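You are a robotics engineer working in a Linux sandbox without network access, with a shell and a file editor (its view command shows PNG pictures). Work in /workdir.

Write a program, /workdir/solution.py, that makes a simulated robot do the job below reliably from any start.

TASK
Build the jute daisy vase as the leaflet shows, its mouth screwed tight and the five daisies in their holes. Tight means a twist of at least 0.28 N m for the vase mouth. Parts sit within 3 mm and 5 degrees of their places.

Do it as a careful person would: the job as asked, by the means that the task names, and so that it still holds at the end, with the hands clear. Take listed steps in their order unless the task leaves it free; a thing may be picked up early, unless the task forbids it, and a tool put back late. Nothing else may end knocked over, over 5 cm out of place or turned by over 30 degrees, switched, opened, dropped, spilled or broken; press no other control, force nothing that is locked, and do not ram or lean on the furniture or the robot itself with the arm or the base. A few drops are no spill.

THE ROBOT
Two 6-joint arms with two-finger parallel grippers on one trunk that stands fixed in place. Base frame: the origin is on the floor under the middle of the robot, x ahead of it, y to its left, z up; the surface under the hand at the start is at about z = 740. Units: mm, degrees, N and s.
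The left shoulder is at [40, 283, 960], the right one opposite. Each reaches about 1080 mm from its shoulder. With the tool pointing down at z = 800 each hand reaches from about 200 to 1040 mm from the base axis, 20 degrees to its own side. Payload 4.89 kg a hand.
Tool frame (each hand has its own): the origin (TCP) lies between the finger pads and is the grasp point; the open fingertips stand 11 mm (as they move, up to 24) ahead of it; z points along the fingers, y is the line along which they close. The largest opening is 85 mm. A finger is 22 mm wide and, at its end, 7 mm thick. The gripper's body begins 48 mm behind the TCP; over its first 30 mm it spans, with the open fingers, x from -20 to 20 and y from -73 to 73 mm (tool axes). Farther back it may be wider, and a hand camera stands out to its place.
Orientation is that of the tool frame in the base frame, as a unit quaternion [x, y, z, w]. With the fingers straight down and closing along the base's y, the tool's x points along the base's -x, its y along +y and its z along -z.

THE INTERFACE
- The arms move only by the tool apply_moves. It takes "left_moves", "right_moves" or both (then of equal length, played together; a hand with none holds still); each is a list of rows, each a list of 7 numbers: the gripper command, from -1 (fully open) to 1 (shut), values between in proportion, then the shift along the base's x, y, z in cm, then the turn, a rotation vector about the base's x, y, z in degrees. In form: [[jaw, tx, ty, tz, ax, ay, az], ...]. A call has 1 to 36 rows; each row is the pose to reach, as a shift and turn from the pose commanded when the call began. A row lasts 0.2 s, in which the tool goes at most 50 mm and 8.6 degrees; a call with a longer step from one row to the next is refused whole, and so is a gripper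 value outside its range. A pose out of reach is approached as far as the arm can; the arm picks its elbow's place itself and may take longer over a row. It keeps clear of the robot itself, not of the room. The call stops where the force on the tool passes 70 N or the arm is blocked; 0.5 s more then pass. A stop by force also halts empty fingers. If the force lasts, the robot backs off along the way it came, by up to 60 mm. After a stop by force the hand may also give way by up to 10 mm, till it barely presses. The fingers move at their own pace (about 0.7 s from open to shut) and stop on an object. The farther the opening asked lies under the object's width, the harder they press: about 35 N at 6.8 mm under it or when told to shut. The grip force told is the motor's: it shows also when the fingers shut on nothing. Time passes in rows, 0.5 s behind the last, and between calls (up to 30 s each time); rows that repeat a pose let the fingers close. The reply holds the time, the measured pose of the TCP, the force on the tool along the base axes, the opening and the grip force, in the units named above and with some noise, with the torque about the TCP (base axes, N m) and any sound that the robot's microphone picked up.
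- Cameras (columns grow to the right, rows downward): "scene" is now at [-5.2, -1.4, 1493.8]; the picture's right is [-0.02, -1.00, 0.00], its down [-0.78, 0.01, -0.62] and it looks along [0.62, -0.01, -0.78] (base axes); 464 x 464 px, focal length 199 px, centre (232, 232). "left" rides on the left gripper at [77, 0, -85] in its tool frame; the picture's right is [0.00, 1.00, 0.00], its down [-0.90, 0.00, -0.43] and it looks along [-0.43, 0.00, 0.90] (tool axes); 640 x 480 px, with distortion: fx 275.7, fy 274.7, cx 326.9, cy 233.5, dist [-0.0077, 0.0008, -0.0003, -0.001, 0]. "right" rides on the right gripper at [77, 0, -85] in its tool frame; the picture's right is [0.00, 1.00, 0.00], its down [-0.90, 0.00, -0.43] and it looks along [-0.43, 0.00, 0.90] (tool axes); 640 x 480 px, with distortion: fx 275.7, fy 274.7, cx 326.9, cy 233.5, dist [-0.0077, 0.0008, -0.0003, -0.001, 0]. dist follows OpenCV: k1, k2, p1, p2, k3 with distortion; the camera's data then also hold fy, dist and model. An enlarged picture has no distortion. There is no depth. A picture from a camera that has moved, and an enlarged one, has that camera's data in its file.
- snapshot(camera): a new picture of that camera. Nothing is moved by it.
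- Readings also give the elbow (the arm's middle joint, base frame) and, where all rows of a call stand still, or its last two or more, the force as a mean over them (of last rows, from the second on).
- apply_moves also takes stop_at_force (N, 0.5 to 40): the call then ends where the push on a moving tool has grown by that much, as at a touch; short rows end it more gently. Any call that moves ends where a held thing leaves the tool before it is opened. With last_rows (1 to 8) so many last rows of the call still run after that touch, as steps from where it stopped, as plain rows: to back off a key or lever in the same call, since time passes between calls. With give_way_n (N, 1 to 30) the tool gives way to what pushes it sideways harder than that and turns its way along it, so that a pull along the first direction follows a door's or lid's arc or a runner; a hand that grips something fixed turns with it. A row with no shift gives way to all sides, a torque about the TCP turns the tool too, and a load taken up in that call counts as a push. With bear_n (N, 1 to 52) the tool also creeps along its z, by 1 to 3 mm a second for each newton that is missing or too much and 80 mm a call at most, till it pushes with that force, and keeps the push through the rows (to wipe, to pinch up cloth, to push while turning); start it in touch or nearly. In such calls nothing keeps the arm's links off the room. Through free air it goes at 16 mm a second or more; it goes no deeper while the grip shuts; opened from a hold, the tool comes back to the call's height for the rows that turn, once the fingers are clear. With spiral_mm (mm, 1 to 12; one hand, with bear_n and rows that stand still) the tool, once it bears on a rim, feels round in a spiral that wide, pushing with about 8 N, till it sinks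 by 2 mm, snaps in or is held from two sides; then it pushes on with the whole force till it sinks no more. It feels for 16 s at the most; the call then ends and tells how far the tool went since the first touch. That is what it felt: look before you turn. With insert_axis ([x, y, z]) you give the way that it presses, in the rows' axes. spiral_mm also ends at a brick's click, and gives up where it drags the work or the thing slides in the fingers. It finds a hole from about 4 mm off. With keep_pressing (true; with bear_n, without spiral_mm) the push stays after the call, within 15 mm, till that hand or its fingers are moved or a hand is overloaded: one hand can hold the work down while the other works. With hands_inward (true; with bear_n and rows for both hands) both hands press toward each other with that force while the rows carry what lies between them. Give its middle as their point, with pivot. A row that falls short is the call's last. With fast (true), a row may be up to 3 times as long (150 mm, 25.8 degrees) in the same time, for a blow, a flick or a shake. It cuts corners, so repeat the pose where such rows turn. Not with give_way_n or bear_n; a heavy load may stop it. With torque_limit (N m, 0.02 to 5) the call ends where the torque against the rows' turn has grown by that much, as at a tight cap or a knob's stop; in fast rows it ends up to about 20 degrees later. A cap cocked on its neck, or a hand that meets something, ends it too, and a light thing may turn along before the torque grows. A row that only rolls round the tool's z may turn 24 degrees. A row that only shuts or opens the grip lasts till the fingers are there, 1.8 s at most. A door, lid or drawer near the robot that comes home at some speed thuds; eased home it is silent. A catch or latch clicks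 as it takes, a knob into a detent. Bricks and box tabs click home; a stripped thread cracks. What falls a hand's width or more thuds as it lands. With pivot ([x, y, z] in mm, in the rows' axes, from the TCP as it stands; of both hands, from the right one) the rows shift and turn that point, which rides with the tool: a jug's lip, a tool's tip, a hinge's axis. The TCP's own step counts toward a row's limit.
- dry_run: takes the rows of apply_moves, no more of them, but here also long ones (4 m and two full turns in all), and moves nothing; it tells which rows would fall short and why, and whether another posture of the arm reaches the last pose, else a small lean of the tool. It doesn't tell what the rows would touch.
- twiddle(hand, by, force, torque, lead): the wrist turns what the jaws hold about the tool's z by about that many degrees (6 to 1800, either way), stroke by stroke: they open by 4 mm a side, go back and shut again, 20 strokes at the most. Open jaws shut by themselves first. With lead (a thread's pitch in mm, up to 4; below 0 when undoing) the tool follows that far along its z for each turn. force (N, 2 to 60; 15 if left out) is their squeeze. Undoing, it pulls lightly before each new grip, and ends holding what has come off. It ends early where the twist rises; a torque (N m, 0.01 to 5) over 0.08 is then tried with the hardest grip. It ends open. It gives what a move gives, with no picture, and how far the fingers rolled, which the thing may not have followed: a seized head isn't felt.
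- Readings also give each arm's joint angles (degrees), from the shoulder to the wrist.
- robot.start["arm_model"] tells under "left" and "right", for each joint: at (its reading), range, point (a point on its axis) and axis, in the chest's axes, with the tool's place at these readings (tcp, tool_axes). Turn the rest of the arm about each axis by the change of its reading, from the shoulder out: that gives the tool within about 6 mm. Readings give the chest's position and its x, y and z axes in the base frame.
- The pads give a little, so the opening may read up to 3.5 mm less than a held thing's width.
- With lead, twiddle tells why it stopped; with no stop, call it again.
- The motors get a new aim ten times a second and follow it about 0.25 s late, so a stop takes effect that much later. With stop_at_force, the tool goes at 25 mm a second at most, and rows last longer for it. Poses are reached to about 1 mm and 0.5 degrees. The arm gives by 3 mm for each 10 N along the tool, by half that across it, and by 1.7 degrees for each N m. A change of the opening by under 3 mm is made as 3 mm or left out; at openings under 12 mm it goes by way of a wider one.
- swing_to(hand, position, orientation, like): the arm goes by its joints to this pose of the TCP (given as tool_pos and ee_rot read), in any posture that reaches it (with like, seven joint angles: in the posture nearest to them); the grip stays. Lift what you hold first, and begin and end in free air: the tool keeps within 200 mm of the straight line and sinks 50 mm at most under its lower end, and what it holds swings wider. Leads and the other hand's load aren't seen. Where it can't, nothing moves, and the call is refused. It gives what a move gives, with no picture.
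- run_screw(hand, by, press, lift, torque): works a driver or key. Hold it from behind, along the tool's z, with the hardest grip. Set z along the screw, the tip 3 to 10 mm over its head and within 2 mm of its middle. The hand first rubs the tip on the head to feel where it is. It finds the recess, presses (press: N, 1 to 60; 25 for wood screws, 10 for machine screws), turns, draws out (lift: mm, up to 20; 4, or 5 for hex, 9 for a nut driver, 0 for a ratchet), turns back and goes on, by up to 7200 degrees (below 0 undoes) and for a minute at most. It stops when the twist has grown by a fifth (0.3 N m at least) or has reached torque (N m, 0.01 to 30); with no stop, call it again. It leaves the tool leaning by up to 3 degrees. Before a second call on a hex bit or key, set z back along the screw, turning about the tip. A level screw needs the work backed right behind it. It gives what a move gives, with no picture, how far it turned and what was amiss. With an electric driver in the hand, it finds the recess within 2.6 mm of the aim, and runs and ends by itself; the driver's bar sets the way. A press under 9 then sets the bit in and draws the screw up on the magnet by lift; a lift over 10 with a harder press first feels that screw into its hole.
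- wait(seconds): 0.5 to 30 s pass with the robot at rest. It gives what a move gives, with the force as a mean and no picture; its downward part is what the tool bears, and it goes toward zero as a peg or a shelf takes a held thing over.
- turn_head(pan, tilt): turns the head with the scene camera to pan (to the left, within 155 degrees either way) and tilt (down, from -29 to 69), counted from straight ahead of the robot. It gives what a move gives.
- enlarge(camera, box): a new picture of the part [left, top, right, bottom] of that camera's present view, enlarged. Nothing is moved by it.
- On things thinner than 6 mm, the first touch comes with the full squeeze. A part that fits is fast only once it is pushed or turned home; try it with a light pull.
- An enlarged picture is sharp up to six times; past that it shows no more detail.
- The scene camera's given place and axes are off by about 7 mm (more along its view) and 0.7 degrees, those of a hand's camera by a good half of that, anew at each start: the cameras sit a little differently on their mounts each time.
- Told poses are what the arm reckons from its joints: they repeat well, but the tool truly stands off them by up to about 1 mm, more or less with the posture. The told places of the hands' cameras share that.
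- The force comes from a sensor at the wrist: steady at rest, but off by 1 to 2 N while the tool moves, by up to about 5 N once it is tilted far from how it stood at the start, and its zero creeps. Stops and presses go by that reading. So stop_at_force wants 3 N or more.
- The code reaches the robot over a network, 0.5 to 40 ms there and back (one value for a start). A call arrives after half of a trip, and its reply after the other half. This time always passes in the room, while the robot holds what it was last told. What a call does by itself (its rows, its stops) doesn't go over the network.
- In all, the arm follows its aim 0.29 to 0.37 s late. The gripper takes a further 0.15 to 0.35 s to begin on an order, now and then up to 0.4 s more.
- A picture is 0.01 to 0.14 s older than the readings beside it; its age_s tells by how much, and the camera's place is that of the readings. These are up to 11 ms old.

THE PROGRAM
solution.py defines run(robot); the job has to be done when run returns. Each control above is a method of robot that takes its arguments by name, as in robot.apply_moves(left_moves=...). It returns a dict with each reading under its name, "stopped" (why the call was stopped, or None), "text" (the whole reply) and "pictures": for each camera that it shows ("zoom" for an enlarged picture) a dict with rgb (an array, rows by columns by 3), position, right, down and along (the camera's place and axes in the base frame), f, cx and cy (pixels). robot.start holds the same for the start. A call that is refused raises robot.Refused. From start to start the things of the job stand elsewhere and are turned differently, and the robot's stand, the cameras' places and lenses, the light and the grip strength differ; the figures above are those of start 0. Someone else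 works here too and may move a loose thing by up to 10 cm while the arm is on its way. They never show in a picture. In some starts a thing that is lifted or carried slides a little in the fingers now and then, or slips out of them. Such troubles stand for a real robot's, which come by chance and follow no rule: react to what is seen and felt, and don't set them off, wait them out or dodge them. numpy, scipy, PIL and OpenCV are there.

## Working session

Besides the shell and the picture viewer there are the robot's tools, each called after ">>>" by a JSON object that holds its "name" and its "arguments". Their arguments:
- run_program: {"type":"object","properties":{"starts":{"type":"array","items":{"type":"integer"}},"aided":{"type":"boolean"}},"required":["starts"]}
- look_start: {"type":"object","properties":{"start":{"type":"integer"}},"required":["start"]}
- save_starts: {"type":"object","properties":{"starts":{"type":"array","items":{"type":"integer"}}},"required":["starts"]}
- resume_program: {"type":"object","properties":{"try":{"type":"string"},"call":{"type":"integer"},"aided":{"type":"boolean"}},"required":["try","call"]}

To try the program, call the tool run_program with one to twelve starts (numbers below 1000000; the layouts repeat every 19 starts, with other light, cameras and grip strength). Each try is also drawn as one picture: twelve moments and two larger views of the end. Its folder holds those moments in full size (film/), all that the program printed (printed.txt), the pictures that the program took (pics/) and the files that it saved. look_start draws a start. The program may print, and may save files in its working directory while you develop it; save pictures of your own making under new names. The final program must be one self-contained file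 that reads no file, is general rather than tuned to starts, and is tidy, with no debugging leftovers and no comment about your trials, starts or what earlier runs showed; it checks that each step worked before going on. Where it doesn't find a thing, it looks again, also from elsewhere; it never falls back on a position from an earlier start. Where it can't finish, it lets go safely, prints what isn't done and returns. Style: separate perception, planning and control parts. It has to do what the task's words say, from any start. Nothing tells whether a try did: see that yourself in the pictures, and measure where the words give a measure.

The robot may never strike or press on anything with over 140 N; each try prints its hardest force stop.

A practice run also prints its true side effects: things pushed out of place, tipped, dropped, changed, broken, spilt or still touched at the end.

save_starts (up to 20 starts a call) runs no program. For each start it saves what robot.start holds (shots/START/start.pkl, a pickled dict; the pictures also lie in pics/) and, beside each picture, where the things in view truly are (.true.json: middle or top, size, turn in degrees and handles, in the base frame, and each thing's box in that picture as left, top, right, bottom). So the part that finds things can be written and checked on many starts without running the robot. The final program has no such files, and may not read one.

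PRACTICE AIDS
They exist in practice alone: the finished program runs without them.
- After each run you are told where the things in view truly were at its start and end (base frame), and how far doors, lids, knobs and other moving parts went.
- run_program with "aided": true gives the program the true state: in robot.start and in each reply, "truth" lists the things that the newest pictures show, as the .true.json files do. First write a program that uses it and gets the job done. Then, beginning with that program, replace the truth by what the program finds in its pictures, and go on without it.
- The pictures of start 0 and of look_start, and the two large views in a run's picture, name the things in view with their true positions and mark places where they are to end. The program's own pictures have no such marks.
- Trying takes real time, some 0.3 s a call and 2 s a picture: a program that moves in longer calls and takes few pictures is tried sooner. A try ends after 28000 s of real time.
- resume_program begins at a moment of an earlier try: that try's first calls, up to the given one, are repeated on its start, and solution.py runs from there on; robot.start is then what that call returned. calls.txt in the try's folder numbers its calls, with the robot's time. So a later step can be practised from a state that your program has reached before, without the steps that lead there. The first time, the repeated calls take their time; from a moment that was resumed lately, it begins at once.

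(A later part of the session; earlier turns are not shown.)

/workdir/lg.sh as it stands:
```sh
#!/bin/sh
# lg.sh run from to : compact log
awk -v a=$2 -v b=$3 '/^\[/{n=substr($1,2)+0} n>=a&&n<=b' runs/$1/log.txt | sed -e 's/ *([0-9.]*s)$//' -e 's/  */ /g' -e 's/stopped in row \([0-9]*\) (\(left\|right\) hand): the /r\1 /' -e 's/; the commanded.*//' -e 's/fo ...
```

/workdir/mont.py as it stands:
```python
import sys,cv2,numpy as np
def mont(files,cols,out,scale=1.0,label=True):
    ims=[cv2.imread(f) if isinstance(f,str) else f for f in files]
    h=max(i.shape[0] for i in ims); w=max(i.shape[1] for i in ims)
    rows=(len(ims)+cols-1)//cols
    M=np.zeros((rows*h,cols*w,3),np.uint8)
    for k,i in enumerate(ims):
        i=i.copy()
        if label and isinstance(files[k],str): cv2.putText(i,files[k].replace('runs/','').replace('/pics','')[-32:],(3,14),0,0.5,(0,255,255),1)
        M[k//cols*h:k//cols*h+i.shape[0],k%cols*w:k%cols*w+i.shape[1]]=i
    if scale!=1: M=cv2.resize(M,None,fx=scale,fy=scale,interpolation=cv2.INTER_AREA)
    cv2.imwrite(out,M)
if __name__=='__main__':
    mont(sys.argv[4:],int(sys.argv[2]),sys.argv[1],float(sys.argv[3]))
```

```bash
cd /workdir && cat src/60_control.py
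```

```text
# ======================================================================================
# Control: the arms and the cameras
# ======================================================================================

STROKE_END = 162.0      # the wrist's roll, either way, while it screws


class Trouble(Exception):
    """Something did not go as planned; the table has to be looked at again."""


class Unfinished(Exception):
    """The job can't be taken any further."""


def zoom_box(camera, focal, centre, size, points):
    """The part of a camera's picture that holds the points, at no more than sixfold enlargement."""
    local = camera.local(points)
    pixels = local[:, :2] / np.maximum(local[:, 2:], 20) * focal + centre
    low, high = np.clip([pixels.min(0) - 8, pixels.max(0) + 8], 0, size)
    half = size * np.clip(np.max((high - low) / size), 1 / 5.9, 1) / 2
    middle = np.clip((low + high) / 2, half, size - half)
    return [int(round(v)) for v in (*(middle - half), *(middle + half))]


class Head:
    def __init__(self, robot):
        self.robot, self.camera = robot, Camera("scene")
        robot.turn_head(pan=0.0, tilt=45.0)
        picture = robot.snapshot(camera="scene")["pictures"]["scene"]
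        self.whole = View(picture, self.camera)

    def look(self, points):
        whole = self.whole
        box = zoom_box(whole.told @ self.camera.correction, whole.f, whole.centre, np.array(whole.valid.shape[::-1]), points)
        return View(self.robot.enlarge(camera="scene", box=box)["pictures"]["zoom"], self.camera)


class Arm:
    def __init__(self, robot, side):
        self.robot, self.side = robot, side
        self.name = "left" if side == LEFT else "right"
        self.camera = Camera(self.name)
        self.asked_gap = MAX_GAP
        self.held = None        # the part in the fingers, in the tool frame
        self.read(robot.start)

    def read(self, reply):
        def value(key):
            return np.array(reply[f"{self.name}_{key}"], float)

        self.pose = Pose(value("tool_pos"), Rotation.from_quat(value("ee_rot")).as_matrix())
        self.force, self.torque = value("ft_force"), value("ft_torque")
        self.gap, self.squeeze = float(value("finger_gap")), float(value("grasp_force"))
        return reply

    @property
    def roll(self):
        return Posture(self.side, [self.pose]).roll[0]

    def send(self, poses, **options):
        jaw = float(np.clip(1 - 2 * self.asked_gap / MAX_GAP, -1, 1))
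        rows = [[jaw, *((pose.pos - self.pose.pos) / 10).tolist(), *rotation_vector(pose.rot @ self.pose.rot.T).tolist()]
                for pose in poses]
        return self.read(self.robot.apply_moves(**{f"{self.name}_moves": rows}, **options))["stopped"]

    def play(self, poses, **options):
        """Runs through the poses. Returns why it was stopped, or None."""
        alarms = 0
        while poses:
            stopped = self.send(poses[:36], **options)
            alarm = bool(stopped) and "left the tool" in stopped and alarms < 4
            if alarm and self.held is not None:
                self.send([self.pose] * 3)
            if self.held is not None and not self.grips():
                self.held = None
                raise Trouble("it slipped out of the fingers")
            if stopped and not alarm:
                return stopped
            alarms += alarm
            poses = rest_of(self.side, poses, self.pose) if alarm else poses[36:]
        return None

    def move(self, goal, shift=ROW_SHIFT):
        rows = glide(self.side, self.pose, goal, shift)
        return self.play(rows + rows[-1:])

    def feel(self, goal, force):
        """Goes slowly to the goal, and stops at a touch. Tells whether there was one."""
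        return self.play(glide(self.side, self.pose, goal, 5.0), stop_at_force=force) is not None

    def creep(self, goal, force, steps):
        """Like feel, but in steps that each make up for how far the last one ended off its aim."""
        rise = (self.pose.pos[2] - goal.pos[2]) * Z
        return any(self.feel(goal.shifted(share * rise), force) for share in np.linspace(1, 0, steps + 1)[1:])

    def set_gap(self, gap):
        self.asked_gap = min(gap, MAX_GAP)
        for _ in range(5):
            before = self.gap
            stopped = self.send([self.pose] * 2)
            if not stopped and (abs(self.gap - self.asked_gap) < 1 or abs(self.gap - before) < 0.5):
                return

    def grips(self):
        return self.squeeze > 0.7 and self.gap > 0.8

    def grip(self, width, under):
        """Shuts the fingers to so much under a width. Tells whether a thing of about that width is between them."""
        self.set_gap(max(width - under, 0))
        return self.grips() and width - under < self.gap < width + 4

    def release(self, spare):
        """Opens the fingers to so much more than the held part's width."""
        width = 2 * self.held.kind.radius if self.held is not None and self.gap > 13 else self.gap
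        self.held = None
        self.set_gap(max(width + spare, 13))

    def look(self, points=None):
        """A picture of the hand's camera, enlarged on the points or else on what the fingers leave free."""
        box = [70, 0, 582, 384]
        if points is not None:
            box = zoom_box(self.pose @ MOUNT @ self.camera.correction, HAND_FOCAL, HAND_CENTRE, HAND_SIZE, points)
        view = View(self.robot.enlarge(camera=self.name, box=box)["pictures"]["zoom"], self.camera)
        view.hide_hand(self.pose, self.gap)
        return view

    def screwed(self, degrees):
        return self.pose @ Pose(THREAD_PITCH * degrees / 360 * Z, turn(Z, degrees))

    def screw(self, degrees, pace, torque):
        """Turns clockwise along the thread, by pace a row. Tells whether the torque ended it."""
        angles = np.linspace(0, degrees, int(degrees / pace) + 2)[1:]
        return self.send([self.screwed(angle) for angle in (*angles, degrees)], torque_limit=torque) is not None

    def wind_up(self, torque):
        """Screws on slowly till the wrist bears a torque at rest, or can't roll on. Returns the most that it bore."""
        most = 0.0
        for _ in range(25):
            if most >= torque or self.roll > STROKE_END - 35:
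                break
            if self.screw(34, 1.0, torque):
                for _ in range(4):
                    self.send([self.screwed(0.75)] * 3)
                    most = max(most, abs(self.torque @ self.pose.axis))
                    if most >= torque:
                        break
        return most
```

```bash
cd /workdir && cat src/50_motion.py src/52_grasps.py
```

```text
# ======================================================================================
# Planning: the arm's reach, clearances and routes
# ======================================================================================

LEFT, RIGHT = 1, -1
DOWN = frame(-Z, -X)
UPPER_ARM, FOREARM, WRIST_OFFSET, WRIST_LINK, TOOL_LENGTH = 425.0, 392.2, 133.9, 99.7, 242.0
ROLL_LIMIT = 171.0
ROW_SHIFT, ROW_TURN = 45.0, 8.0


def shoulder(side):
    return np.array([60.0, 420.0 * side, 960.0])


class Posture:
    """How an arm stands, elbow up, for each of some tool poses."""

    def __init__(self, side, poses):
        self.pos, self.rot = np.array([p.pos for p in poses]), np.array([p.rot for p in poses])
        axis = self.rot[:, :, 2]
        wrist = self.pos - TOOL_LENGTH * axis
        dx, dy, _ = (wrist - shoulder(side)).T
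        yaw = np.arctan2(dy, dx) + np.arcsin(side * WRIST_OFFSET / np.maximum(np.hypot(dx, dy), WRIST_OFFSET))
        forward = np.column_stack([np.cos(yaw), np.sin(yaw), 0 * yaw])
        sideways = np.cross(Z, forward)
        self.link = unit(np.cross(axis, sideways) + 1e-9)
        self.roll = np.degrees(np.arctan2(np.sum(np.cross(self.rot[:, :, 0], self.link) * axis, 1),
                                          -np.sum(self.rot[:, :, 0] * self.link, 1)))
        joint = wrist - WRIST_LINK * self.link
        out, up = np.sum((joint - shoulder(side)) * forward, 1), joint[:, 2] - shoulder(side)[2]
        self.stretch = np.hypot(out, up)
        self.reachable = ((out > 150) & (self.stretch < UPPER_ARM + FOREARM - 8) & (np.abs(self.roll) < ROLL_LIMIT)
                          & (np.abs(np.sum(axis * sideways, 1)) < 0.95))
        bend = np.arccos(np.clip((FOREARM ** 2 + self.stretch ** 2 - UPPER_ARM ** 2) / (2 * FOREARM * self.stretch), -1, 1))
        slope = (np.arctan2(up, out) - bend)[:, None]
        to_elbow, outer = -np.cos(slope) * forward - np.sin(slope) * Z, joint + 127 * side * sideways
        self.knuckles = np.stack([wrist + 55 * axis, wrist, wrist - 25 * axis, joint, (joint + outer) / 2, outer,
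                                  outer + 90 * to_elbow, outer + 180 * to_elbow], 1)


@lru_cache(maxsize=16)
def hand_points(gap):
    """Points on the fingers and on the rest of the hand, in the tool frame."""
    fingers = [box.surface(7.5 if k < 4 else 13) for k, box in enumerate(finger_boxes(gap))]
    palm = plane_grid(HAND_BOXES[0].high[2] * Z, (10, 10), 10).reshape(-1, 3)
    return np.vstack(fingers), np.vstack([palm, *(box.surface(20) for box in HAND_BOXES)])


def clearances(world, posture, gap, without=(), load=None):
    """For each pose, a row with its distances from the things around."""
    def placed(points):
        return points @ posture.rot.transpose(0, 2, 1) + posture.pos[:, None]

    fingers, body = hand_points(round(gap))
    rows = [world.distances(placed(fingers), without).min(2), world.distances(placed(body), without).min(2) - 2,
            world.distances(posture.knuckles, without).min(2) - 65]
    if load is not None:
        rows.append(world.distances(placed(np.vstack(load.hulls())), without).min(2))
    return np.vstack(rows).T


def room(world, side, poses, gap, without=(), load=None):
    """The least clearance of each pose; far below zero if the arm can't reach it."""
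    posture = Posture(side, poses)
    return np.where(posture.reachable, clearances(world, posture, gap, without, load).min(1), -999.0)


def glide(side, start, goal, shift=ROW_SHIFT):
    """Rows along a straight line, turning the way that keeps the last joint within its range."""
    rolls = Posture(side, [start, goal]).roll

    def between(count):
        shares = np.arange(1, count + 1) / count
        poses = [Pose(start.pos + t * (goal.pos - start.pos), frame(start.axis + t * (goal.axis - start.axis)))
                 for t in shares]
        spins = rolls[0] + shares * (rolls[1] - rolls[0]) - Posture(side, poses).roll
        return [pose @ Pose(rot=turn(Z, spin)) for pose, spin in zip(poses, spins)]

    rough = [start] + between(10)
    angle = 10 * max(norm(rotation_vector(b.rot @ a.rot.T)) for a, b in zip(rough, rough[1:]))
    return between(int(max(norm(goal.pos - start.pos) / shift, angle / ROW_TURN)) + 1)


def rest_of(side, poses, now):
    """The rows that are left of a way on which the tool has halted."""
    nearest = np.argmin([norm(pose.pos - now.pos) + 5 * norm(rotation_vector(pose.rot @ now.rot.T)) for pose in poses])
    return glide(side, now, poses[nearest], 20.0) + poses[nearest + 1:]


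def route(world, side, start, goal, gap, load=None):
    """Rows that take the tool clear of everything to the goal, or None."""
    margin = min(14.0, *(room(world, side, [start, goal], gap, load=load) - 1.5))
    ways = [[goal]]
    for lift, back in sorted(product((0, 35, 70, 110, 160), (0, 110, 220)), key=lambda o: 2 * o[0] + 1.2 * o[1]):
        height = max(start.pos[2], goal.pos[2]) + lift
        a, b = (Pose(at_height(pose.pos, height), pose.rot) for pose in (start, goal))
        ways.append([a, b, goal] if back == 0 else [a, a.shifted(-back * X), b.shifted(-back * X), b, goal])
    for way in ways:
        legs = [(a, b) for a, b in zip([start] + way, way) if not np.allclose(a.pos, b.pos) or a.rot is not b.rot]
        dense = [pose for a, b in legs for pose in glide(side, a, b, 12.0)]
        if not dense or room(world, side, dense, gap, load=load).min() > max(margin, -20):
            return [pose for a, b in legs for pose in glide(side, a, b)] or [goal]
    return None


def nearest_free(world, side, pose, gap, margin=20.0):
    """The pose itself or one shifted up, back or toward the arm's own side, that has room."""
    shifts = sorted(product((0, -40, -80, -130), (0, 40 * side, 80 * side, 130 * side), (0, 30, 60, 100)), key=norm)
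    options = [pose.shifted(np.array(shift, float)) for shift in shifts]
    free = np.nonzero(room(world, side, options, gap) > margin)[0]
    return options[free[0]] if len(free) else None


def camera_pose(place, target, yaw):
    """The tool pose that has the camera at a place, with the target in the part of its picture that is free."""
    rot = turn(Z, yaw) @ DOWN
    rot = turn_onto(rot @ turn(Y, -7) @ Z, target - place) @ rot
    return Pose(place - rot @ MOUNT.pos, rot)


def survey_poses(side, centre):
    """Four views over one half of the board, from all its sides."""
    views = (((10, 400), (0, 300), -90), ((-130, 310), (-25, 290), 0), ((-130, 70), (-25, 100), 0), ((10, 90), (0, 170), 90))
    return [camera_pose(centre + [place[0], side * place[1], 320], centre + [aim[0], side * aim[1], 0], side * yaw)
            for place, aim, yaw in views]


def look_poses(world, side, tool, target, gap):
    """Two poses near a tool pose, from which the camera sees the target from different sides."""
    options, costs = [], []
    for upright, back, ahead, aside in product((0, 0.5, 1), (115, 160), (0, 45, -35), (-55, 0, 55)):
        rot = turn_onto(tool.axis, unit(tool.axis - upright * (tool.axis + Z))) @ tool.rot
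        options.append(Pose(target - rot @ [ahead, aside, back], rot))
        costs.append(12 * abs(upright - 0.5) + 0.3 * (back - 115) + 0.3 * abs(ahead))
    eyes = np.array([option(MOUNT.pos) for option in options])
    sight = target + unit(eyes - target)[:, None] * np.linspace(35, 190, 16)[:, None]
    costs = np.array(costs) + 60 * (world.distance(sight).min(1) < 14) + 999 * (room(world, side, options, gap) < 15)
    worth = 4 * np.minimum(angle_between((eyes - target)[:, None], eyes - target), 28) - costs - costs[:, None]
    pair = np.unravel_index(np.argmax(worth), worth.shape)
    return [options[k] for k in pair] if worth[pair] > -500 else None


# ======================================================================================
# Planning: grasps and places
# ======================================================================================

APPROACH = 38.0
TIP_DEPTHS = {"ring": (6, 3), "mouth": (5, 2), "block": (-3.5, -6), "daisy": (8, 5, 2.5)}


@dataclass
class Grasp:
    side: int
    tool: Pose
    width: float
    opening: float
    slant: float         # from the tool's z to the part's downward axis, toward the camera's side
    cost: float


@dataclass
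class Plan:
    grasp: Grasp
    goal: Pose           # of the part
    builds: bool         # else the part is only put down where it can be taken better


def grip_ways(kind, any_way):
    """The tool's slant and twist against the part, with the sites for the fingertips that go with them.

    A site is the width gripped, a height on the part's axis, depth and slide of the tips from there, and a cost.
    """
    body = kind.bodies[0]
    sites = [(2 * body.radius, (body.low + body.high) / 2, depth, 0, 0.4 * k)
             for k, depth in enumerate(TIP_DEPTHS[kind.shape])]
    if any_way and kind.shape == "daisy":
        stem = kind.bodies[1]
        sites += [(2 * stem.radius, height, depth, slide, 1 + 0.01 * abs(height) + 0.1 * abs(slide))
                  for height in (-22, stem.low + 12) for depth, slide in ((4, 0), (2, -6), (2, 6))]
        faces = [(body.high - body.low, 0, -4.5, slide, 1.5 + 0.1 * abs(slide)) for slide in (0, -5, 5)]
        yield from ((90, twist, faces) for twist in (90, -90))
    yield from ((slant, 0, sites) for slant in range(-180, 180, 10))


def slant_cost(kind, slant, any_way):
    """How badly a grasp at this slant suits building the part in, or putting it down."""
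    if any_way:
        lean = abs(abs(slant) - 80) if kind.shape == "daisy" else abs(slant)
        return (lean / 45) ** 2 if lean <= 60 else np.inf
    if kind.shape == "daisy":
        return ((slant - 50) / 25) ** 2 if 20 <= slant <= 80 else np.inf
    return (slant / 12) ** 2 if abs(slant) <= 30 else np.inf


def grasps(world, side, part, any_way, near=None):
    """The grasps that have room, the best first."""
    kind, options = part.kind, []
    base = frame(-part.pose.axis, Z if abs(part.pose.axis[2]) < 0.99 else X)
    spins = range(0, 360, 30 if any_way and abs(part.pose.axis[2]) > 0.9 else 10)
    for (slant, twist, sites), spin in product(grip_ways(kind, any_way), spins):
        rot = base @ turn(Z, spin) @ turn(Y, -slant) @ turn(Z, twist)
        lean, bank = np.degrees([np.arccos(np.clip(-rot[2, 2], -1, 1)), np.arcsin(np.clip(rot[2, 1], -1, 1))])
        cost = slant_cost(kind, slant, any_way) + (lean / 45) ** 2 + (bank / 20) ** 2
        if lean > 62 or abs(bank) > 42 or cost == np.inf:
            continue
        if near is not None:
            cost += norm(rotation_vector(rot @ near.rot.T)) / 60
        for (width, height, depth, slide, extra), spare in product(sites, (16, 9)):
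            tool = Pose(part.pose(height * Z) + rot @ [slide, 0, depth - tip_ahead(width)], rot)
            options.append(Grasp(side, tool, width, width + spare, slant, cost + extra + 0.6 * (spare < 16)))
    if not options:
        return []
    posture = Posture(side, [grasp.tool for grasp in options])
    for grasp, roll, stretch in zip(options, posture.roll, posture.stretch):
        grasp.cost += (abs(roll) / 150) ** 4 + (stretch / 790) ** 12
    options = [grasp for grasp, ok in zip(options, posture.reachable) if ok]
    for backed, shut in ((0, True), (0, False), (12, False), (APPROACH, False)):
        kept = []
        for gap in {grasp.width if shut else grasp.opening for grasp in options}:
            group = [grasp for grasp in options if (grasp.width if shut else grasp.opening) == gap]
            posture = Posture(side, [grasp.tool @ Pose(-backed * Z) for grasp in group])
            rows = clearances(world, posture, gap, [part] if shut else [])
            for grasp, row, ok in zip(group, rows, posture.reachable):
                if ok and row.min() > 1.2:
                    grasp.cost += (backed == 0) * 3 * np.exp(-row / 2.5).sum()
                    kept.append(grasp)
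        options = kept
    return sorted(options, key=lambda grasp: grasp.cost)


def free_seat(world, step, side):
    """Where this step's part is to sit; of two free holes, the one that is harder to reach later."""
    base = world.base_of(step)
    seats = [base.pose @ Pose(place) for place in step.places]
    taken = [part.pose(part.kind.bottom * Z) for part in world.built if part.kind is step.kind]
    seats = [seat for seat in seats if all(norm((seat.pos - tip)[:2]) > 10 for tip in taken)]
    return max(seats, key=lambda seat: norm(seat.pos - shoulder(side)))


def hover_shift(world, kind, seat, tool):
    """From the seat to where the held part and what it goes on can be seen in one picture."""
    up = (world.vase_top() + 9 - seat.pos[2] - kind.bottom) * Z
    if kind.shape == "daisy":
        return up
    return up + 6 * Z - unit(at_height(tool.rot[:, 0], 0)) * (kind.radius + (34 if kind is BLOCK else 20))


def lowest_stand(world, side, tool, gap):
    """How far above this pose the hand has to stay for want of room."""
    lifts = np.arange(0, 70, 1.0)
    free = room(world, side, [tool.shifted(lift * Z) for lift in lifts], gap) > 2.5
    return lifts[free][0] if free.any() else np.inf


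def seat_spin(world, side, held, width, seat, roll):
    """The seat turned about its axis as suits the hand best, or None. held is in the tool frame."""
    kind = held.kind
    options = [seat @ Pose(rot=turn(Z, spin)) for spin in range(0, 360, 90 if kind is BLOCK else 10)]
    tools = [option @ held.pose.inverse() for option in options]
    posture = Posture(side, tools)
    costs = np.abs(posture.roll - roll) / 200 + (np.abs(posture.roll) / 150) ** 4
    if kind.shape == "daisy":
        off_side = angle_between(posture.rot[:, :, 1], side * X)
        costs += np.where(off_side < 42, (off_side / 20) ** 2, np.inf)
    costs[~posture.reachable] = np.inf
    for k in np.argsort(costs)[:np.isfinite(costs).sum()]:
        tool = tools[k]
        low = tool.shifted(max(0, world.post.pose.pos[2] - 50 - seat.pos[2]) * Z) if kind.shape == "ring" else tool
        hover = tool.shifted(hover_shift(world, kind, seat, tool))
        poses = [low.shifted(2 * Z), low @ Pose(-APPROACH * Z), hover]
        if room(world, side, poses, width + 9).min() > 2:
            return options[k]
    return None


def resting_places(world, kind, without):
    """Level spots with much room around them that both hands reach, with the ways to lie there."""
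    spots = world.board(plane_grid([-60, 0, 0], (150, 300), 20.0).reshape(-1, 3))
    beyond = (np.abs(world.board.local(spots)[:, :2]) - BOARD.high[:2]).max(1)
    spots[beyond > 0, 2] = TABLE_Z
    size = max(kind.radius, (kind.top - kind.bottom) / 2)
    space = world.distances(spots + 12 * Z, without)[1:].min(0) - size
    stretch = np.max([Posture(side, [Pose(spot, DOWN) for spot in spots]).stretch for side in (LEFT, RIGHT)], 0)
    worth = np.minimum(space, 75) - 0.3 * np.maximum(stretch - 700, 0) - 0.04 * norm(spots - world.board.pos)
    worth -= 999 * (np.abs(beyond) < size + 8)
    for spot in spots[np.argsort(-worth)[:3]]:
        if kind.shape != "daisy":
            yield [Pose(spot - kind.bottom * Z)]
            continue
        head, stem = kind.bodies
        rise = np.arctan2(head.radius - stem.radius, stem.high - stem.low)
        ups = [np.cos(rise) * heading(yaw) + np.sin(rise) * Z for yaw in range(0, 360, 30)]
        yield [Pose(at_height(spot + size * up, spot[2] + head.radius + 0.5), frame(up, Z)) for up in ups]


def rest_pose(world, side, held, width, without=()):
    """A pose in which the held part can be put down the right way up, or lying, or None."""
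    for poses in resting_places(world, held.kind, without):
        options = [(pose @ Pose(rot=turn(Z, spin))).shifted(drop * Z)
                   for pose in poses for spin in range(0, 360, 15) for drop in (0, 4)]
        tools = [option @ held.pose.inverse() for option in options]
        posture = Posture(side, tools)
        costs = (angle_between(posture.rot[:, :, 2], -Z) / 45) ** 2 + (posture.rot[:, 2, 1] / 0.2) ** 2
        costs += (posture.roll / 150) ** 4 + np.resize([0, 1], len(options))
        order = [k for k in np.argsort(costs) if posture.reachable[k] and costs[k] < 9][:40]
        if order:
            free = np.min([room(world, side, [tools[k] for k in order], gap, without) for gap in (width, width + 12)], 0)
            if free.max() > 1.5:
                return options[order[np.argmax(free > 1.5)]]
    return None


def first_distinct(options, count):
    """The first grasps of the list that differ in slant, width or depth."""
    distinct = {}
    for grasp in options:
        distinct.setdefault((grasp.slant, grasp.width, round(grasp.tool.pos[2] / 4)), grasp)
    return list(distinct.values())[:count]


def plan_move(world, step, part, sides, near=None):
    """How to build a part in; if it can't be taken so, how to put it down where it can."""
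    others = replace(world, loose=[other for other in world.loose if other is not part])
    for builds in (True, False) if step else (False,):
        options = [grasp for side in sides for grasp in first_distinct(grasps(world, side, part, not builds, near), 25)]
        for grasp in sorted(options, key=lambda g: g.cost + 0.5 * sides.index(g.side)):
            held, side = Part(part.kind, grasp.tool.inverse() @ part.pose), grasp.side
            if builds:
                roll = Posture(side, [grasp.tool]).roll[0]
                goal = seat_spin(others, side, held, grasp.width, free_seat(world, step, side), roll)
            else:
                goal = rest_pose(others, side, held, grasp.width)
            if goal is not None:
                return Plan(grasp, goal, builds)
    return None
```

```bash
cd /workdir && cat src/38_close.py src/32_edges.py; cat exp/log.py; cat d.py
```

```text
# ======================================================================================
# Perception: close looks at one part
# ======================================================================================

FINE = (3, 2, 1.2, 0.8, 0.5)
SURE = 0.45


def refit(views, part):
    """A loose part, fitted anew near where it was seen."""
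    if part.kind.shape == "daisy":
        upright = part.pose.axis[2] > 0.95
        return fit_daisy(views, part.kind, part.pose, RACK_HOLE_DEPTH if upright else 0.0, 2.5)
    rough = fit_round(views, part.kind, part.pose)
    fine = fit_part(views, part.kind, rough.pose, [1, 1, 1, 2, 2, 2 * (part.kind is BLOCK)], FINE[2:])
    fine.score -= 0.1 * max(tint_miss(views, fine) - 3, 0)
    return fine


def is_there(view, part):
    """Whether a view shows a part where it was measured."""
    return fit_part([view], part.kind, part.pose, [0.7, 0.7, 0.7, 1, 1, 1], FINE[1:]).score > 0.2


def fit_base(view, base):
    """The post's top or the mouth, fitted sideways in one view."""
    above = {"post": -8, "mouth": 0}[base.kind.shape]
    return fit_part([view], base.kind, base.pose, [1.5, 1.5, 0, 0, 0, 0], (3, *FINE), above=above)


def block_offset(view, block):
    """How far, across its line of sight, a view shows the block from where it is thought to be."""
    axes = frame(block.pose.pos - view.pose.pos, Z)
    seen = fit_part([view], BLOCK, block.pose, [3, 3, 0, 0, 0, 0], (6, 4, *FINE), axes, above=2)
    return (seen.pose.pos - block.pose.pos) * (seen.score > 0.3)


def squash_matrix(kind, pose, tool, gap):
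    """How the fingers flatten a part, in its own frame."""
    across = tool.rot[:, 1] @ pose.rot
    return np.eye(3) - kind.soft * max(1 - (gap + 0.3) / (2 * kind.radius), 0) * np.outer(across, across)


def fit_held(views, held, tool, gap):
    """A round part in the fingers, which may have slid or swung between the pads."""
    kind, start = held.kind, tool @ held.pose
    axes, squash = frame(start.axis, np.cross(tool.rot[:, 1], start.axis)), squash_matrix(kind, start, tool, gap)
    best = Part(kind, start)
    for swing, (x, z) in product((0, 12, -12, 28, -28), ((0, 0), (0, 7), (6, 0), (-6, 0))):
        pose = start.turned(turn(axes[:, 1], swing), start.pos).shifted(tool.rot @ [x, 0, z])
        seen = fit_part(views, kind, pose, [3, 1, 3, 1.5, 5, 4 * (kind is BLOCK)], (4, *FINE), axes, squash=squash)
        best = seen if seen.score > best.score else best
        if best.score > 0.68:
            break
    return best


def stem_match(view, kind, heads, ups):
    """How green a view is along each of some stems, and not green beside them and past their tips."""
    stems = heads[:, None] + np.linspace(kind.bottom + 2, -10, 14)[:, None] * ups[:, None]
    aside = 4.2 * unit(np.cross(ups, heads - view.pose.pos))[:, None]
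    past = heads[:, None] + (kind.bottom - np.array([1.5, 3.5]))[:, None] * ups[:, None]

    def green(points, unseen):
        shown = view.sees(points)
        return ((shown * view.sample(likeness(view), points)).sum(1) + unseen) / (shown.sum(1) + 1)

    return (0.8 * green(stems, 0.5) + 0.2 * green(stems[:, :2], 0.5) - 0.2 * green(past, 0)
            - 0.25 * (green(stems + aside, 0) + green(stems - aside, 0)))


def fit_held_daisy(views, held, tool, gap, sunk=0.0):
    """A daisy that is held by its head, found by its stem; so much of that may be sunk in a hole."""
    start, (head, stem) = tool @ held.pose, held.kind.bodies
    shown = replace(held.kind, bodies=(head, replace(stem, low=stem.low + sunk)))
    swings = np.arange(-30, 30.1, 1.0)
    slides = plane_grid(np.zeros(3), (10.5, 10.5), 1.5).reshape(-1, 3)[:, [0, 2, 1]]
    heads = np.tile(start.pos + slides @ tool.rot.T, (len(swings), 1))
    ups = np.repeat([turn(tool.rot[:, 1], swing) @ start.axis for swing in swings], len(slides), 0)
    matches = np.array([stem_match(view, shown, heads, ups) for view in views])
    best = np.argmax(matches.mean(0) - 0.005 * norm(heads - start.pos) - 0.002 * angle_between(ups, start.axis))
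    rough = Pose(heads[best], turn_onto(start.axis, ups[best]) @ start.rot)
    seen = fit_part(views, shown, rough, [1.5, 1.5, 1.5, 2, 2, 0], FINE[1:],
                    squash=squash_matrix(held.kind, rough, tool, gap))
    return Part(held.kind, seen.pose, min(stem_match(view, shown, seen.pose.pos[None], seen.pose.axis[None])[0]
                                          for view in views))


def fit_built(views, kind, seat):
    """A part that should sit in its seat, but may have stuck higher up."""
    if kind.shape == "daisy":
        starts = (seat.shifted(rise * Z) for rise in (0, 9))
        return max((fit_daisy(views, kind, start, HOLE_DEPTH, 2.0) for start in starts), key=lambda part: part.score)
    spread = [0.3, 0.3, 4, 0.5, 0.5, 0] if kind.shape == "ring" else [1, 1, 4, 1.5, 1.5, 4 * (kind is BLOCK)]
    above = {"ring": 0, "mouth": -4, "block": 2}[kind.shape]
    bare = replace(kind, bores=kind.bores[:1]) if kind is MOUTH else kind
    fits = [fit_part(views, bare, seat.shifted(rise * Z), spread, FINE, above=above) for rise in (0, 6, 13)]
    best = max(fits, key=lambda part: part.score - 0.01 * abs(part.pose.pos[2] - seat.pos[2]))
    best = Part(kind, best.pose, best.score)
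    best.score -= 0.1 * max(tint_miss(views, best) - 3, 0)
    return best


def align_scene_camera(view, board):
    """Finds how the head's camera sits off its told place, from the board's outline in its picture."""
    anchor = view.told
    inward = anchor.inverse() @ board

    def outline(eye):
        rows = board_outline(board.local(anchor.pos))
        return np.hstack([inward(rows[:, :3]), rows[:, 3:6] @ inward.rot.T, rows[:, 6:9] @ inward.rot.T, rows[:, 9:]])

    seen, _ = fit_pose([view], outline, anchor, [5, 5, 8, 0.8, 0.8, 0.8], (45, 30, 18, 10, 6, 4))
    view.camera.correction = seen.inverse() @ anchor
    view.pose = view.told @ view.camera.correction


# ======================================================================================
# Perception: fitting outlines to the edges in pictures
# ======================================================================================

# How the colour changes outward across an edge.
EITHER = np.zeros(3)
BRIGHTER = np.ones(3) / 3
LESS_GREEN = np.array([0.5, -1, 0.5])


def edge(points, along, outward, change):
    """Rows of a point, the edge's direction there, the direction across it, and its change of colour."""
    points = np.asarray(points, float)
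    return np.hstack([points, *(np.broadcast_to(v, points.shape) for v in (along, outward, change))])


def line_edge(start, end, outward, change, count=10):
    return edge(np.linspace(start, end, count), unit(np.subtract(end, start)), outward, change)


def circle_edge(cylinder, z, change=EITHER):
    count = int(np.clip(2.4 * cylinder.radius, 12, 56))
    t = np.linspace(0, 2 * np.pi, count, endpoint=False)[:, None]
    outward = np.cos(t) * X + np.sin(t) * Y
    points = (cylinder.radius - cylinder.bevel) * outward + [cylinder.x, cylinder.y, z]
    return edge(points, np.cos(t) * Y - np.sin(t) * X, outward, change)


def side_edges(cylinder, eye, change):
    """The two straight lines of a cylinder's silhouette."""
    length, away = cylinder.high - cylinder.low, np.hypot(eye[0], eye[1])
    if away <= cylinder.radius or length < 4:
        return np.zeros((0, 12))
    facing, spread = np.degrees([np.arctan2(eye[1], eye[0]), np.arccos(cylinder.radius / away)])
    return np.vstack([line_edge(cylinder.radius * out + (cylinder.low + 3) * Z,
                                cylinder.radius * out + (cylinder.high - 3) * Z, out, change, int(length / 3))
                      for out in (heading(facing - spread), heading(facing + spread))])


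def outline_of(kind, eye):
    """The edges of a part that show from a given place; both are in the part's frame."""
    rows = []
    for body in kind.bodies:
        if kind.shape == "daisy" and body is not kind.bodies[0]:
            across = unit(np.cross(Z, eye) + 1e-9)
            rows += [side_edges(body, eye, LESS_GREEN), edge([body.low * Z] * 4, across, -Z, LESS_GREEN)]
        else:
            rows += [circle_edge(body, body.low), circle_edge(body, body.high), side_edges(body, eye, EITHER)]
    for bore in kind.bores:
        if kind.shape == "block":
            rows.append(circle_edge(bore, bore.high, BRIGHTER))
        else:
            rows += [circle_edge(bore, bore.high), circle_edge(bore, bore.low)][:1 + (kind.shape == "ring")]
    rows = np.vstack(rows)
    sight = rows[:, None, :3] + unit(eye - rows[:, :3])[:, None] * np.geomspace(1.5, 110, 22)[:, None]
    inside = np.any([replace(body, radius=body.radius - body.bevel).distance(sight) < -0.1 for body in kind.bodies], 0)
    for bore in kind.bores:
        inside &= bore.distance(sight) > 0.1
    return rows[~inside.any(1)]


def find_edges(view, edges, reach):
    """For each outline point: the pixel of the best edge within reach, the edge's direction and its strength."""
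    points, change = edges[:, :3], edges[:, None, 9:]
    pixels = view.project(points)
    tangents = unit(view.project(points + 0.1 * edges[:, 3:6]) - pixels + 1e-12)
    normals = tangents[:, ::-1] * [1, -1]
    normals *= np.where(np.sum(normals * (view.project(points + 0.1 * edges[:, 6:9]) - pixels), 1) < 0, -1, 1)[:, None]
    span = float(np.clip(reach / np.median(view.pixel_size(points)), 2, 60))
    steps = np.arange(-np.ceil(span) - 4, np.ceil(span) + 4.1, 0.5)
    lines = pixels[:, None] + normals[:, None] * steps[:, None]
    profile = view.read(view.rgb, lines + np.array([-1.3, 0, 1.3])[:, None, None, None] * tangents[:, None]).mean(0)
    slope = 2 * ndimage.gaussian_filter1d(profile, 2.2, axis=1, order=1)
    response = np.where(change.any(2), np.sum(slope * change, 2), np.sqrt(np.mean(slope ** 2, 2)))
    level = ndimage.uniform_filter1d(profile.mean(2), 13, axis=1) + 25
    peak = (response[:, 1:-1] >= response[:, :-2]) & (response[:, 1:-1] > response[:, 2:])
    merit = np.sqrt(np.maximum(response / level, 0))[:, 1:-1] * peak * np.exp(-(steps[1:-1] / span) ** 2)
    merit[:, np.abs(steps[1:-1]) > span] = 0
    rows, best = np.arange(len(points)), merit.argmax(1) + 1
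    before, at, after = (response[rows, best + k] for k in (-1, 0, 1))
    offset = steps[best] + np.clip(0.25 * (after - before) / np.maximum(2 * at - before - after, 1e-6), -0.5, 0.5)
    visible = np.min([view.read(view.valid, pixels + k * normals) for k in (-3, 3)], 0) > 0.99
    strength = np.where(merit.max(1) > 0, at / level[rows, best], 0)
    return pixels + normals * offset[:, None], tangents, np.where(visible, strength, np.nan)


def fit_pose(views, outline, start, spread, reaches, axes=None):
    """Moves a thing till outline(eye) lies on edges in all views.

    spread tells how far it may be off in three shifts and three turns about the given axes, else its own.
    Returns the pose and the share of the visible outline that has found an edge close by.
    """
    axes = start.rot if axes is None else axes
    pose, drift, support = start, np.zeros(6), 0.0
    scale_of = np.array(spread) * [1, 1, 1, *np.radians([1, 1, 1])]
    for reach in reaches:
        rows = []
        for view in views:
            edges = outline(pose.local(view.pose.pos))
            edges = np.hstack([pose(edges[:, :3]), edges[:, 3:6] @ pose.rot.T, edges[:, 6:9] @ pose.rot.T, edges[:, 9:]])
            found, tangents, strength = find_edges(view, edges, reach)
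            across = unit(np.cross(view.ray(found), view.ray(found + tangents)))
            points = edges[:, :3]
            rows.append(np.column_stack([across @ axes, np.cross(points - pose.pos, across) @ axes,
                                         np.sum(across * (points - view.pose.pos), 1), view.pixel_size(points), strength]))
        rows = np.vstack(rows)
        total, rows = len(rows), rows[np.isfinite(rows[:, 8])]
        slopes, miss, size = rows[:, :6] * scale_of, rows[:, 6], rows[:, 7]
        trust, scale = np.clip(rows[:, 8] / 0.016 - 0.5, 0, 1), np.maximum(0.25 * reach, 0.7 * size)
        step = np.zeros(6)
        for _ in range(5):
            weight = trust / (1 + ((miss + slopes @ step) / scale) ** 2) ** 1.5 / scale ** 2
            step = -np.linalg.solve(slopes.T @ (slopes * weight[:, None]) + np.eye(6), slopes.T @ (miss * weight) + drift)
        drift, move = drift + step, step * scale_of
        pose = Pose(pose.pos + axes @ move[:3], cv2.Rodrigues(axes @ move[3:])[0] @ pose.rot)
        close = np.abs(miss + slopes @ step) < np.maximum(0.45, 0.9 * size)
        support = np.sum(trust * close) / max(len(rows), 0.3 * total)
    return pose, support


def fit_part(views, kind, start, spread, reaches, axes=None, above=-np.inf, squash=np.eye(3)):
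    """Fits a part's outline above the given height of its own frame; a matrix may squash it."""
    def outline(eye):
        rows = outline_of(kind, np.linalg.solve(squash, eye))
        return np.hstack([rows[:, :3] @ squash, rows[:, 3:6] @ squash, rows[:, 6:]])[rows[:, 2] > above]

    return Part(kind, *fit_pose(views, outline, start, spread, reaches, axes))


def refine_by_fingers(camera, views):
    """Improves a hand camera's place with the outline of the open finger pads in its own pictures."""
    half, ahead = MAX_GAP / 2 + 0.1, tip_ahead(MAX_GAP)
    pads = np.vstack([part for s in (1, -1) for part in (
        line_edge([-11, s * half, -18], [-11, s * half, ahead - 6], -X, BRIGHTER),
        line_edge([-6, s * half, ahead], [5, s * half, ahead], Z, BRIGHTER),
        line_edge([9.7, s * (half + 0.7), ahead - 1.5], [9.7, s * (half + 5), ahead - 1.5], Z, BRIGHTER))])
    mount = MOUNT @ camera.correction
    bare = [view.seen_from(mount) for view in views]
    for view in bare:
        view.valid[:] = 1
    seen, support = fit_pose(bare, lambda eye: pads, Pose(), [0.3, 0.3, 3, 0, 0, 0], (4, 2, 1, 0.6))
    if support > 0.4:
        camera.correction = MOUNT.inverse() @ mount.shifted(-seen.pos)




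# ---- dev logging ----
import pickle as _pk, time as _t, os as _os, traceback as _tb
np.set_printoptions(precision=2, suppress=True, linewidth=200)
_S = {'n': 0, 'clock': 0, 'truth': None, 'k': 0, 'job': None}
_print = print
def _log(*a):
    with open('log.txt', 'a') as f: _print(f"[{_S['n']} {_S['clock']:.0f}]", *a, file=f)
def print(*a):
    _log('PRINT', *a); _print(f"[{_S['n']}]", *a)
class _Robot:
    def __init__(s, r): s._r = r; s.start = r.start; s.Refused = r.Refused
    def __getattr__(s, name):
        f = getattr(s._r, name)
        def call(**kw):
            _S['n'] += 1
            r = f(**kw); _S['clock'] = r.get('clock', _S['clock'])
            if r.get('truth'): _S['truth'] = r['truth']
            if r.get('stopped'): _log('   stop:', r['stopped'][:150])
            for l in r['text'].split('\n'):
                if 'heard' in l or 'rolled' in l or 'short' in l[:60] or 'went since' in l: _log('   >>', l[:200])
            return r
        return call
def _near(kind, pos):
    w = {'stem': 'five', 'vase': 'vase m', 'post': 'vase f'}.get(kind.name.split()[0], kind.name.split()[0])
    T = [t for t in _S['truth'] or [] if t['name'].startswith(w)]
    if not T: return ''
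    t = min(T, key=lambda t: norm(np.array(t['centre']) - pos))
    return f"err {pos - t['centre']} true tilt {t['tilt']} yaw {t['yaw']}"
def _p(p): return f"{p.kind.name} at {p.pose.pos} tilt {angle_between(p.pose.axis, Z):.1f} score {p.score:.2f} " + _near(p.kind, p.pose((p.kind.top + p.kind.bottom) / 2 * Z))
def _pack(o):
    if isinstance(o, View): return ('V', o.rgb.astype(np.uint8), np.packbits(o.valid > 0.5), o.f, o.centre, _pack(o.told), _pack(o.pose), o.camera.name, _pack(o.camera.correction), o.camera.blue)
    if isinstance(o, Pose): return ('P', o.pos, o.rot)
    if isinstance(o, Part): return ('T', o.kind.name, _pack(o.pose), o.score)
    if isinstance(o, Kind): return ('K', o.name)
    if isinstance(o, World): return ('W', *(_pack(x) for x in (o.board, o.post, o.leaflet, o.loose, o.built)))
    if isinstance(o, (list, tuple)): return [_pack(x) for x in o]
    return o
def _wrap(name, show, save=True):
    f = globals()[name]
    def g(*a, **k):
        packed = _pack(a) if save else None
        t = _t.process_time(); r = f(*a, **k); _log(' ', name, show(r, *a), f'({_t.process_time() - t:.1f}s)')
        if save:
            _S['k'] += 1
            _pk.dump((packed, _pack(r), _S['truth']), open(f"d{_S['n']:03d}_{name}{_S['k']}.pkl", 'wb'))
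        return r
    globals()[name] = g
_wrap('refit', lambda r, v, p: _p(r) + f' moved {norm(r.pose.pos - p.pose.pos):.1f}')
_wrap('fit_base', lambda r, v, b: f'{v.camera.name} {b.kind.name} shift {r.pose.pos - b.pose.pos} score {r.score:.2f}')
for _n in ('fit_held', 'fit_held_daisy'): _wrap(_n, lambda r, v, h, t, *a: _p(r) + f' slid {t.local(r.pose.pos) - h.pose.pos} turned {rotation_vector(t.rot.T @ r.pose.rot @ h.pose.rot.T)}')
_wrap('block_offset', lambda r, v, b: f'{v.camera.name} {r}')
_wrap('is_there', lambda r, v, p: f'{r} {fit_part([v], p.kind, p.pose, [0.7, 0.7, 0.7, 1, 1, 1], FINE[1:]).score:.2f}')
_wrap('fit_built', lambda r, v, k, s: _p(r) + f' off {r.pose.pos - s.pos}')
_wrap('find_parts', lambda r, *a: ''.join('\n      ' + _p(p) for p in r))
_wrap('plan_move', lambda r, w, st, p, *a: 'None' if r is None else f'{p.kind.name} side {r.grasp.side} builds {r.builds} slant {r.grasp.slant} lean {angle_between(r.grasp.tool.axis, -Z):.0f} w {r.grasp.width} cost {r.grasp.cost:.1f}', False)
def _wrapm(cls, name, show):
    f = getattr(cls, name)
    def g(s, *a, **k):
        r = f(s, *a, **k); _log(' ', name, show(s, r, *a)); return r
    setattr(cls, name, g)
_wrapm(Arm, 'feel', lambda s, r, g, f: f'{r} left {s.pose.pos - g.pos} F {s.force} gap {s.gap} sq {s.squeeze}')
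_wrapm(Arm, 'grip', lambda s, r, w, u: f'{r} gap {s.gap} of {w} squeeze {s.squeeze}')
_wrapm(Arm, 'screw', lambda s, r, d, *a: f'{d:.0f} {r} roll {s.roll:.0f} F {s.force}')
_wrapm(Arm, 'wind_up', lambda s, r, t: f'{r:.2f}')
_KINDS = {k.name: k for k in (*ROUND_KINDS, *DAISY_KINDS, POST)}
def _unpack(o):
    if isinstance(o, list): return [_unpack(x) for x in o]
    if isinstance(o, tuple) and o and isinstance(o[0], str):
        if o[0] == 'P': return Pose(o[1], o[2])
        if o[0] == 'T': return Part(_KINDS[o[1]], _unpack(o[2]), o[3])
        if o[0] == 'K': return _KINDS[o[1]]
        if o[0] == 'W': return World(*(_unpack(x) for x in o[1:]))
        if o[0] == 'V':
            v = View.__new__(View); v.rgb = o[1].astype(np.float32); h, w = v.rgb.shape[:2]
            v.valid = np.unpackbits(o[2])[:h * w].reshape(h, w).astype(np.float32); v.f, v.centre = o[3], o[4]
            v.told, v.pose = _unpack(o[5]), _unpack(o[6]); v.camera = Camera(o[7], _unpack(o[8]), o[9]); return v
    return o
_RESUME = None
_stock = Job.take_stock
def _take_stock(s):
    if _RESUME is None: return _stock(s)
    import base64
    w, s.side, cams = _pk.loads(base64.b64decode(_RESUME[1])); s.world = _unpack(w)
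    for c in (s.head.camera, *(a.camera for a in s.arms.values())): c.correction, c.blue = _unpack(cams[c.name][0]), cams[c.name][1]
    for a in s.arms.values(): a.asked_gap = a.gap
Job.take_stock = _take_stock
def _state(job):
    _pk.dump((_pack(job.world), job.side, {c.name: (_pack(c.correction), c.blue) for c in (job.head.camera, *(a.camera for a in job.arms.values()))}), open(f"s{_S['n']:03d}.pkl", 'wb'))
_adv = Job.advance
def _advance(s, step):
    _log('STEP', step.kind.name); _state(s); return _adv(s, step)
Job.advance = _advance
_run = run
def run(robot):
    r = _Robot(robot)
    if _RESUME: _S['n'] = _RESUME[0]; r.start = r.wait(seconds=0.5)
    try: _run(r)
    except Exception: print(_tb.format_exc()[-900:])
# dev helpers: load the dev build without running
import pickle,sys,glob,os,subprocess
src=''.join(open(f).read() for f in sorted(glob.glob('/workdir/src/*.py')))
exec(compile(src,'all','exec'))
_l=open('/workdir/exp/log.py').read()
exec(_l[_l.index('_KINDS ='):_l.index('_RESUME = None')])
np.set_printoptions(precision=2, suppress=True, linewidth=200)
def load(f):
    a,r,t=pickle.load(open(f,'rb')); return _unpack(a),_unpack(r),t
def draw(view,parts,cols=((255,0,255),(0,255,255),(0,0,255),(0,255,0))):
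    im=np.ascontiguousarray((view.rgb*(0.55+0.45*view.valid[...,None]))[...,::-1].astype(np.uint8))
    for p,c in zip(parts,list(cols)*9):
        e=outline_of(p.kind,p.pose.local(view.pose.pos))
        for q in view.project(p.pose(e[:,:3])): cv2.circle(im,tuple(int(v*16) for v in np.clip(q,-9e3,9e3)),16,c,-1,cv2.LINE_AA,4)
    return im
from mont import mont
```

```bash
cd /workdir && ls exp runs; cat exp/x5.py 2>/dev/null | head -40; ./lg.sh 024_start0 20 70 200 | head -70
```

```text
exp:
base.py
ctl0.py
e1.py
e2.py
e3.py
e4.py
log.py
x1.py
x2.py
x3.py
x4.py
x5.py

runs:
002_start1
003_start0
004_start0
005_start0
006_start0
007_start2
008_start0
009_start0
010_start0
010_start2
010_start3
010_start5
011_start0
011_start1
011_start12
011_start14
011_start15
011_start2
011_start3
011_start4
011_start5
011_start6
011_start7
011_start8
012_start1
012_start14
013_start1
013_start14
014_start1
015_start0
015_start1
015_start14
016_start14
017_start1
018_start1
019_start1
020_start1
021_start0
021_start1
021_start14
021_start4
022_start1
023_start1
023_start14
024_start0
024_start14
024_start2
024_start7

_ALL = STEPS
_V = {}
_plan = plan_move
def plan_move(world, step, part, sides, near=None):
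    if step is not None and step.kind is MOUTH: sides = [_V['side']]
    return _plan(world, step, part, sides, near)
_stock0 = Job.take_stock
def _stock1(s):
    global STEPS
    _stock0(s)
    key = tuple(int(round(v / 50 - o)) for v, o in zip(s.world.post.pose.pos[:2], (0.5, 0.1)))
    n, side, soft = {(14, 1): (0, LEFT, 0), (14, -1): (4, LEFT, 0), (13, 1): (5, RIGHT, 0)}.get(key, (5, LEFT, 1))
    _V.update(side=side, soft=soft); _log('VARIANT', key, n, side, soft)
    order = {(14, 1): (0, 1, 2, 4, 3), (14, -1): (1, 0, 2, 3, 4)}[key]; _V.update(side=LEFT, soft=0); STEPS = tuple(replace(_ALL[k], kind=RINGS[j]) for k, j in enumerate(order)) + _ALL[5:6]
Job.take_stock = _stock1
_lower0 = Job.lower
def _lower1(s, arm, kind, tool):
    if kind is MOUTH and _V['soft']:
        arm.feel(Pose(at_height(arm.pose.pos, tool.pos[2] + 0.8), tool.rot), 6.0); return True
    return _lower0(s, arm, kind, tool)
Job.lower = _lower1
def _tighten(s, arm):
    r = arm.robot
    def yaw():
        t = r.snapshot(camera=arm.name)['truth']
        return [(x['centre'][2], x['yaw']) for x in t if x['name'].startswith(('vase m',))]
    _log('landed', yaw())
    arm.move(Pose(arm.pose.pos, arm.pose.rot @ turn(Z, -arm.roll - 150)))
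    for k in range(4):
        arm.grip(59.6, 10)
        if k == 9:
            for j in range(13):
                arm.send([arm.screwed(20)] * 2); _log(round(arm.roll + 150), arm.torque[2], arm.force[2], arm.pose.pos[2], yaw())
        else:
            arm.send([arm.screwed(20 * j) for j in range(1, 14)] + [arm.screwed(260)], torque_limit=0.3)
        _log('stroke', round(arm.roll), arm.pose.pos, arm.torque, arm.force, yaw())
        arm.release(10)
        arm.move(Pose(arm.pose.pos, arm.pose.rot @ turn(Z, -arm.roll - 150)))
    arm.grip(59.6, 10); r0 = arm.roll
[22 35] find_parts 
 beige ring at [770.09 262.92 757.4] tilt 1.3 score 0.81 err [1.09 -0.08 -0.6] tt 0 yaw -133.0
 red ring at [595.73 286.95 756.93] tilt 0.8 score 0.79 err [0.73 -0.05 -1.07] tt 0 yaw -134.0
 stem block at [570.82 -191.12 760.54] tilt 0.2 score 0.78 err [0.82 0.88 -1.46] tt 0 yaw -164.0
 purple ring at [751.14 343.04 757.12] tilt 0.4 score 0.75 err [1.14 0.04 -0.88] tt 0 yaw -89.0
 green ring at [571. 67.19 757.81] tilt 1.8 score 0.67 err [1. 1.19 -0.19] tt 0 yaw -9.0
 vase mouth at [579.93 -40.18 763.65] tilt 5.0 score 0.63 err [0.93 1.82 -0.35] tt 0 yaw 10.0
 cream ring at [701.99 185.32 759.33] tilt 1.6 score 0.47 err [-0.01 0.32 1.33] tt 0 yaw 89.0
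 short red daisy at [767.54 -329.19 754.09] tilt 75.0 score 0.78 err [1.39 0.81 -1.14] tt 75 yaw 133.0
 middling white daisy at [701.08 -237.78 762.64] tilt 80.4 score 0.74 err [1.03 1.59 -1.21] tt 80 yaw 3.0
 short red daisy at [761.18 50.62 764.24] tilt 92.8 score 0.62 err [0.11 0.8 1.43] tt 90 yaw -154.0
 tall pink daisy at [729.05 -144.42 847.42] tilt 1.3 score 0.61 err [1.09 1.74 -2.56] tt 2 yaw -90.0
 middling white daisy at [765.87 -61.35 753.28] tilt 179.8 score 0.58 err [1.76 1.73 0.28] tt 180 yaw -104.0
[22 35] STEP green ring
[22 35] plan_move green ring side -1 builds True slant 0 lean 2 w 47.0 cost 0.9
[26 61] refit green ring at [570.47 66.33 758.8] tilt 0.4 score 0.87 err [0.47 0.33 0.8] tt 0 yaw -9.0 moved 1.4
[26 61] plan_move green ring side -1 builds True slant 0 lean 0 w 47.0 cost 0.9
[29 65] is_there True 0.92
[30 67] feel False left [-0.01 0.33 -0.54] F [0. 0.2 -0.2] gap 63.1 sq 0.0
[32 71] grip True gap 40.3 of 47.0 squeeze 14.2
[35 75] fit_base right post shift [-0.64 -0.39 0.] score 0.78
[35 75] fit_held green ring at [710.36 83.91 897.97] tilt 1.3 score 0.84 err [1.36 0.91 -1.03] tt 1 yaw -19.0 slid [-0.89 -0.1 1.33] turned [0.11 -0.75 0.]
[37 78] feel False left [-0.18 0.02 -0.14] F [-0.3 0.6 0.] gap 40.3 sq 13.9
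[38 78] feel False left [-0.18 0.22 0.13] F [-0.1 0.1 0.1] gap 40.3 sq 14.2
[39 79] feel False left [0.72 -0.68 0.16] F [-0.2 0.4 0.6] gap 40.3 sq 14.5
[41 82] stop: r3 force
[41 82] feel True left [1.02 -0.58 67.36] F [-0.1 1.2 0.2] gap 42.7 sq 0.0
[44 85] fit_built green ring at [675.01 55.53 786.25] tilt 0.2 score 0.51 err [-1.99 3.53 -87.75] tt 21 yaw -10.0 off [-0.23 0.22 12.25]
[44 85] PRINT green ring: it does not sit in its place; looking again.
[45 87] STEP green ring
[62 114] find_parts 
 beige ring at [770.06 262.91 757.3] tilt 1.2 score 0.83 err [1.06 -0.09 -0.7] tt 0 yaw -133.0
 red ring at [595.7 287.04 757.03] tilt 0.8 score 0.81 err [0.7 0.04 -0.97] tt 0 yaw -134.0
 stem block at [570.96 -191.05 760.47] tilt 0.4 score 0.76 err [0.96 0.95 -1.53] tt 0 yaw -164.0
 purple ring at [751.01 342.96 757.23] tilt 0.2 score 0.75 err [1.01 -0.04 -0.77] tt 0 yaw -89.0
 vase mouth at [580.03 -39.95 763.63] tilt 4.8 score 0.59 err [1.03 2.05 -0.37] tt 0 yaw 10.0
 cream ring at [701.84 185.42 759.52] tilt 2.1 score 0.49 err [-0.16 0.42 1.52] tt 0 yaw 89.0
 short red daisy at [767.63 -329.24 753.85] tilt 75.3 score 0.77 err [1.43 0.76 -1.23] tt 75 yaw 133.0
 middling white daisy at [701.27 -237.67 762.53] tilt 81.2 score 0.72 err [1.11 1.78 -0.82] tt 80 yaw 3.0
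 tall pink daisy at [728.79 -143.99 848.27] tilt 1.6 score 0.61 err [1.07 1.77 -1.72] tt 2 yaw -90.0
 short red daisy at [760.77 50.5 764.76] tilt 94.2 score 0.59 err [-0.45 0.65 2.52] tt 90 yaw -154.0
 middling white daisy at [766.12 -61.28 753.55] tilt 179.7 score 0.59 err [1.96 1.79 0.55] tt 180 yaw -104.0
```

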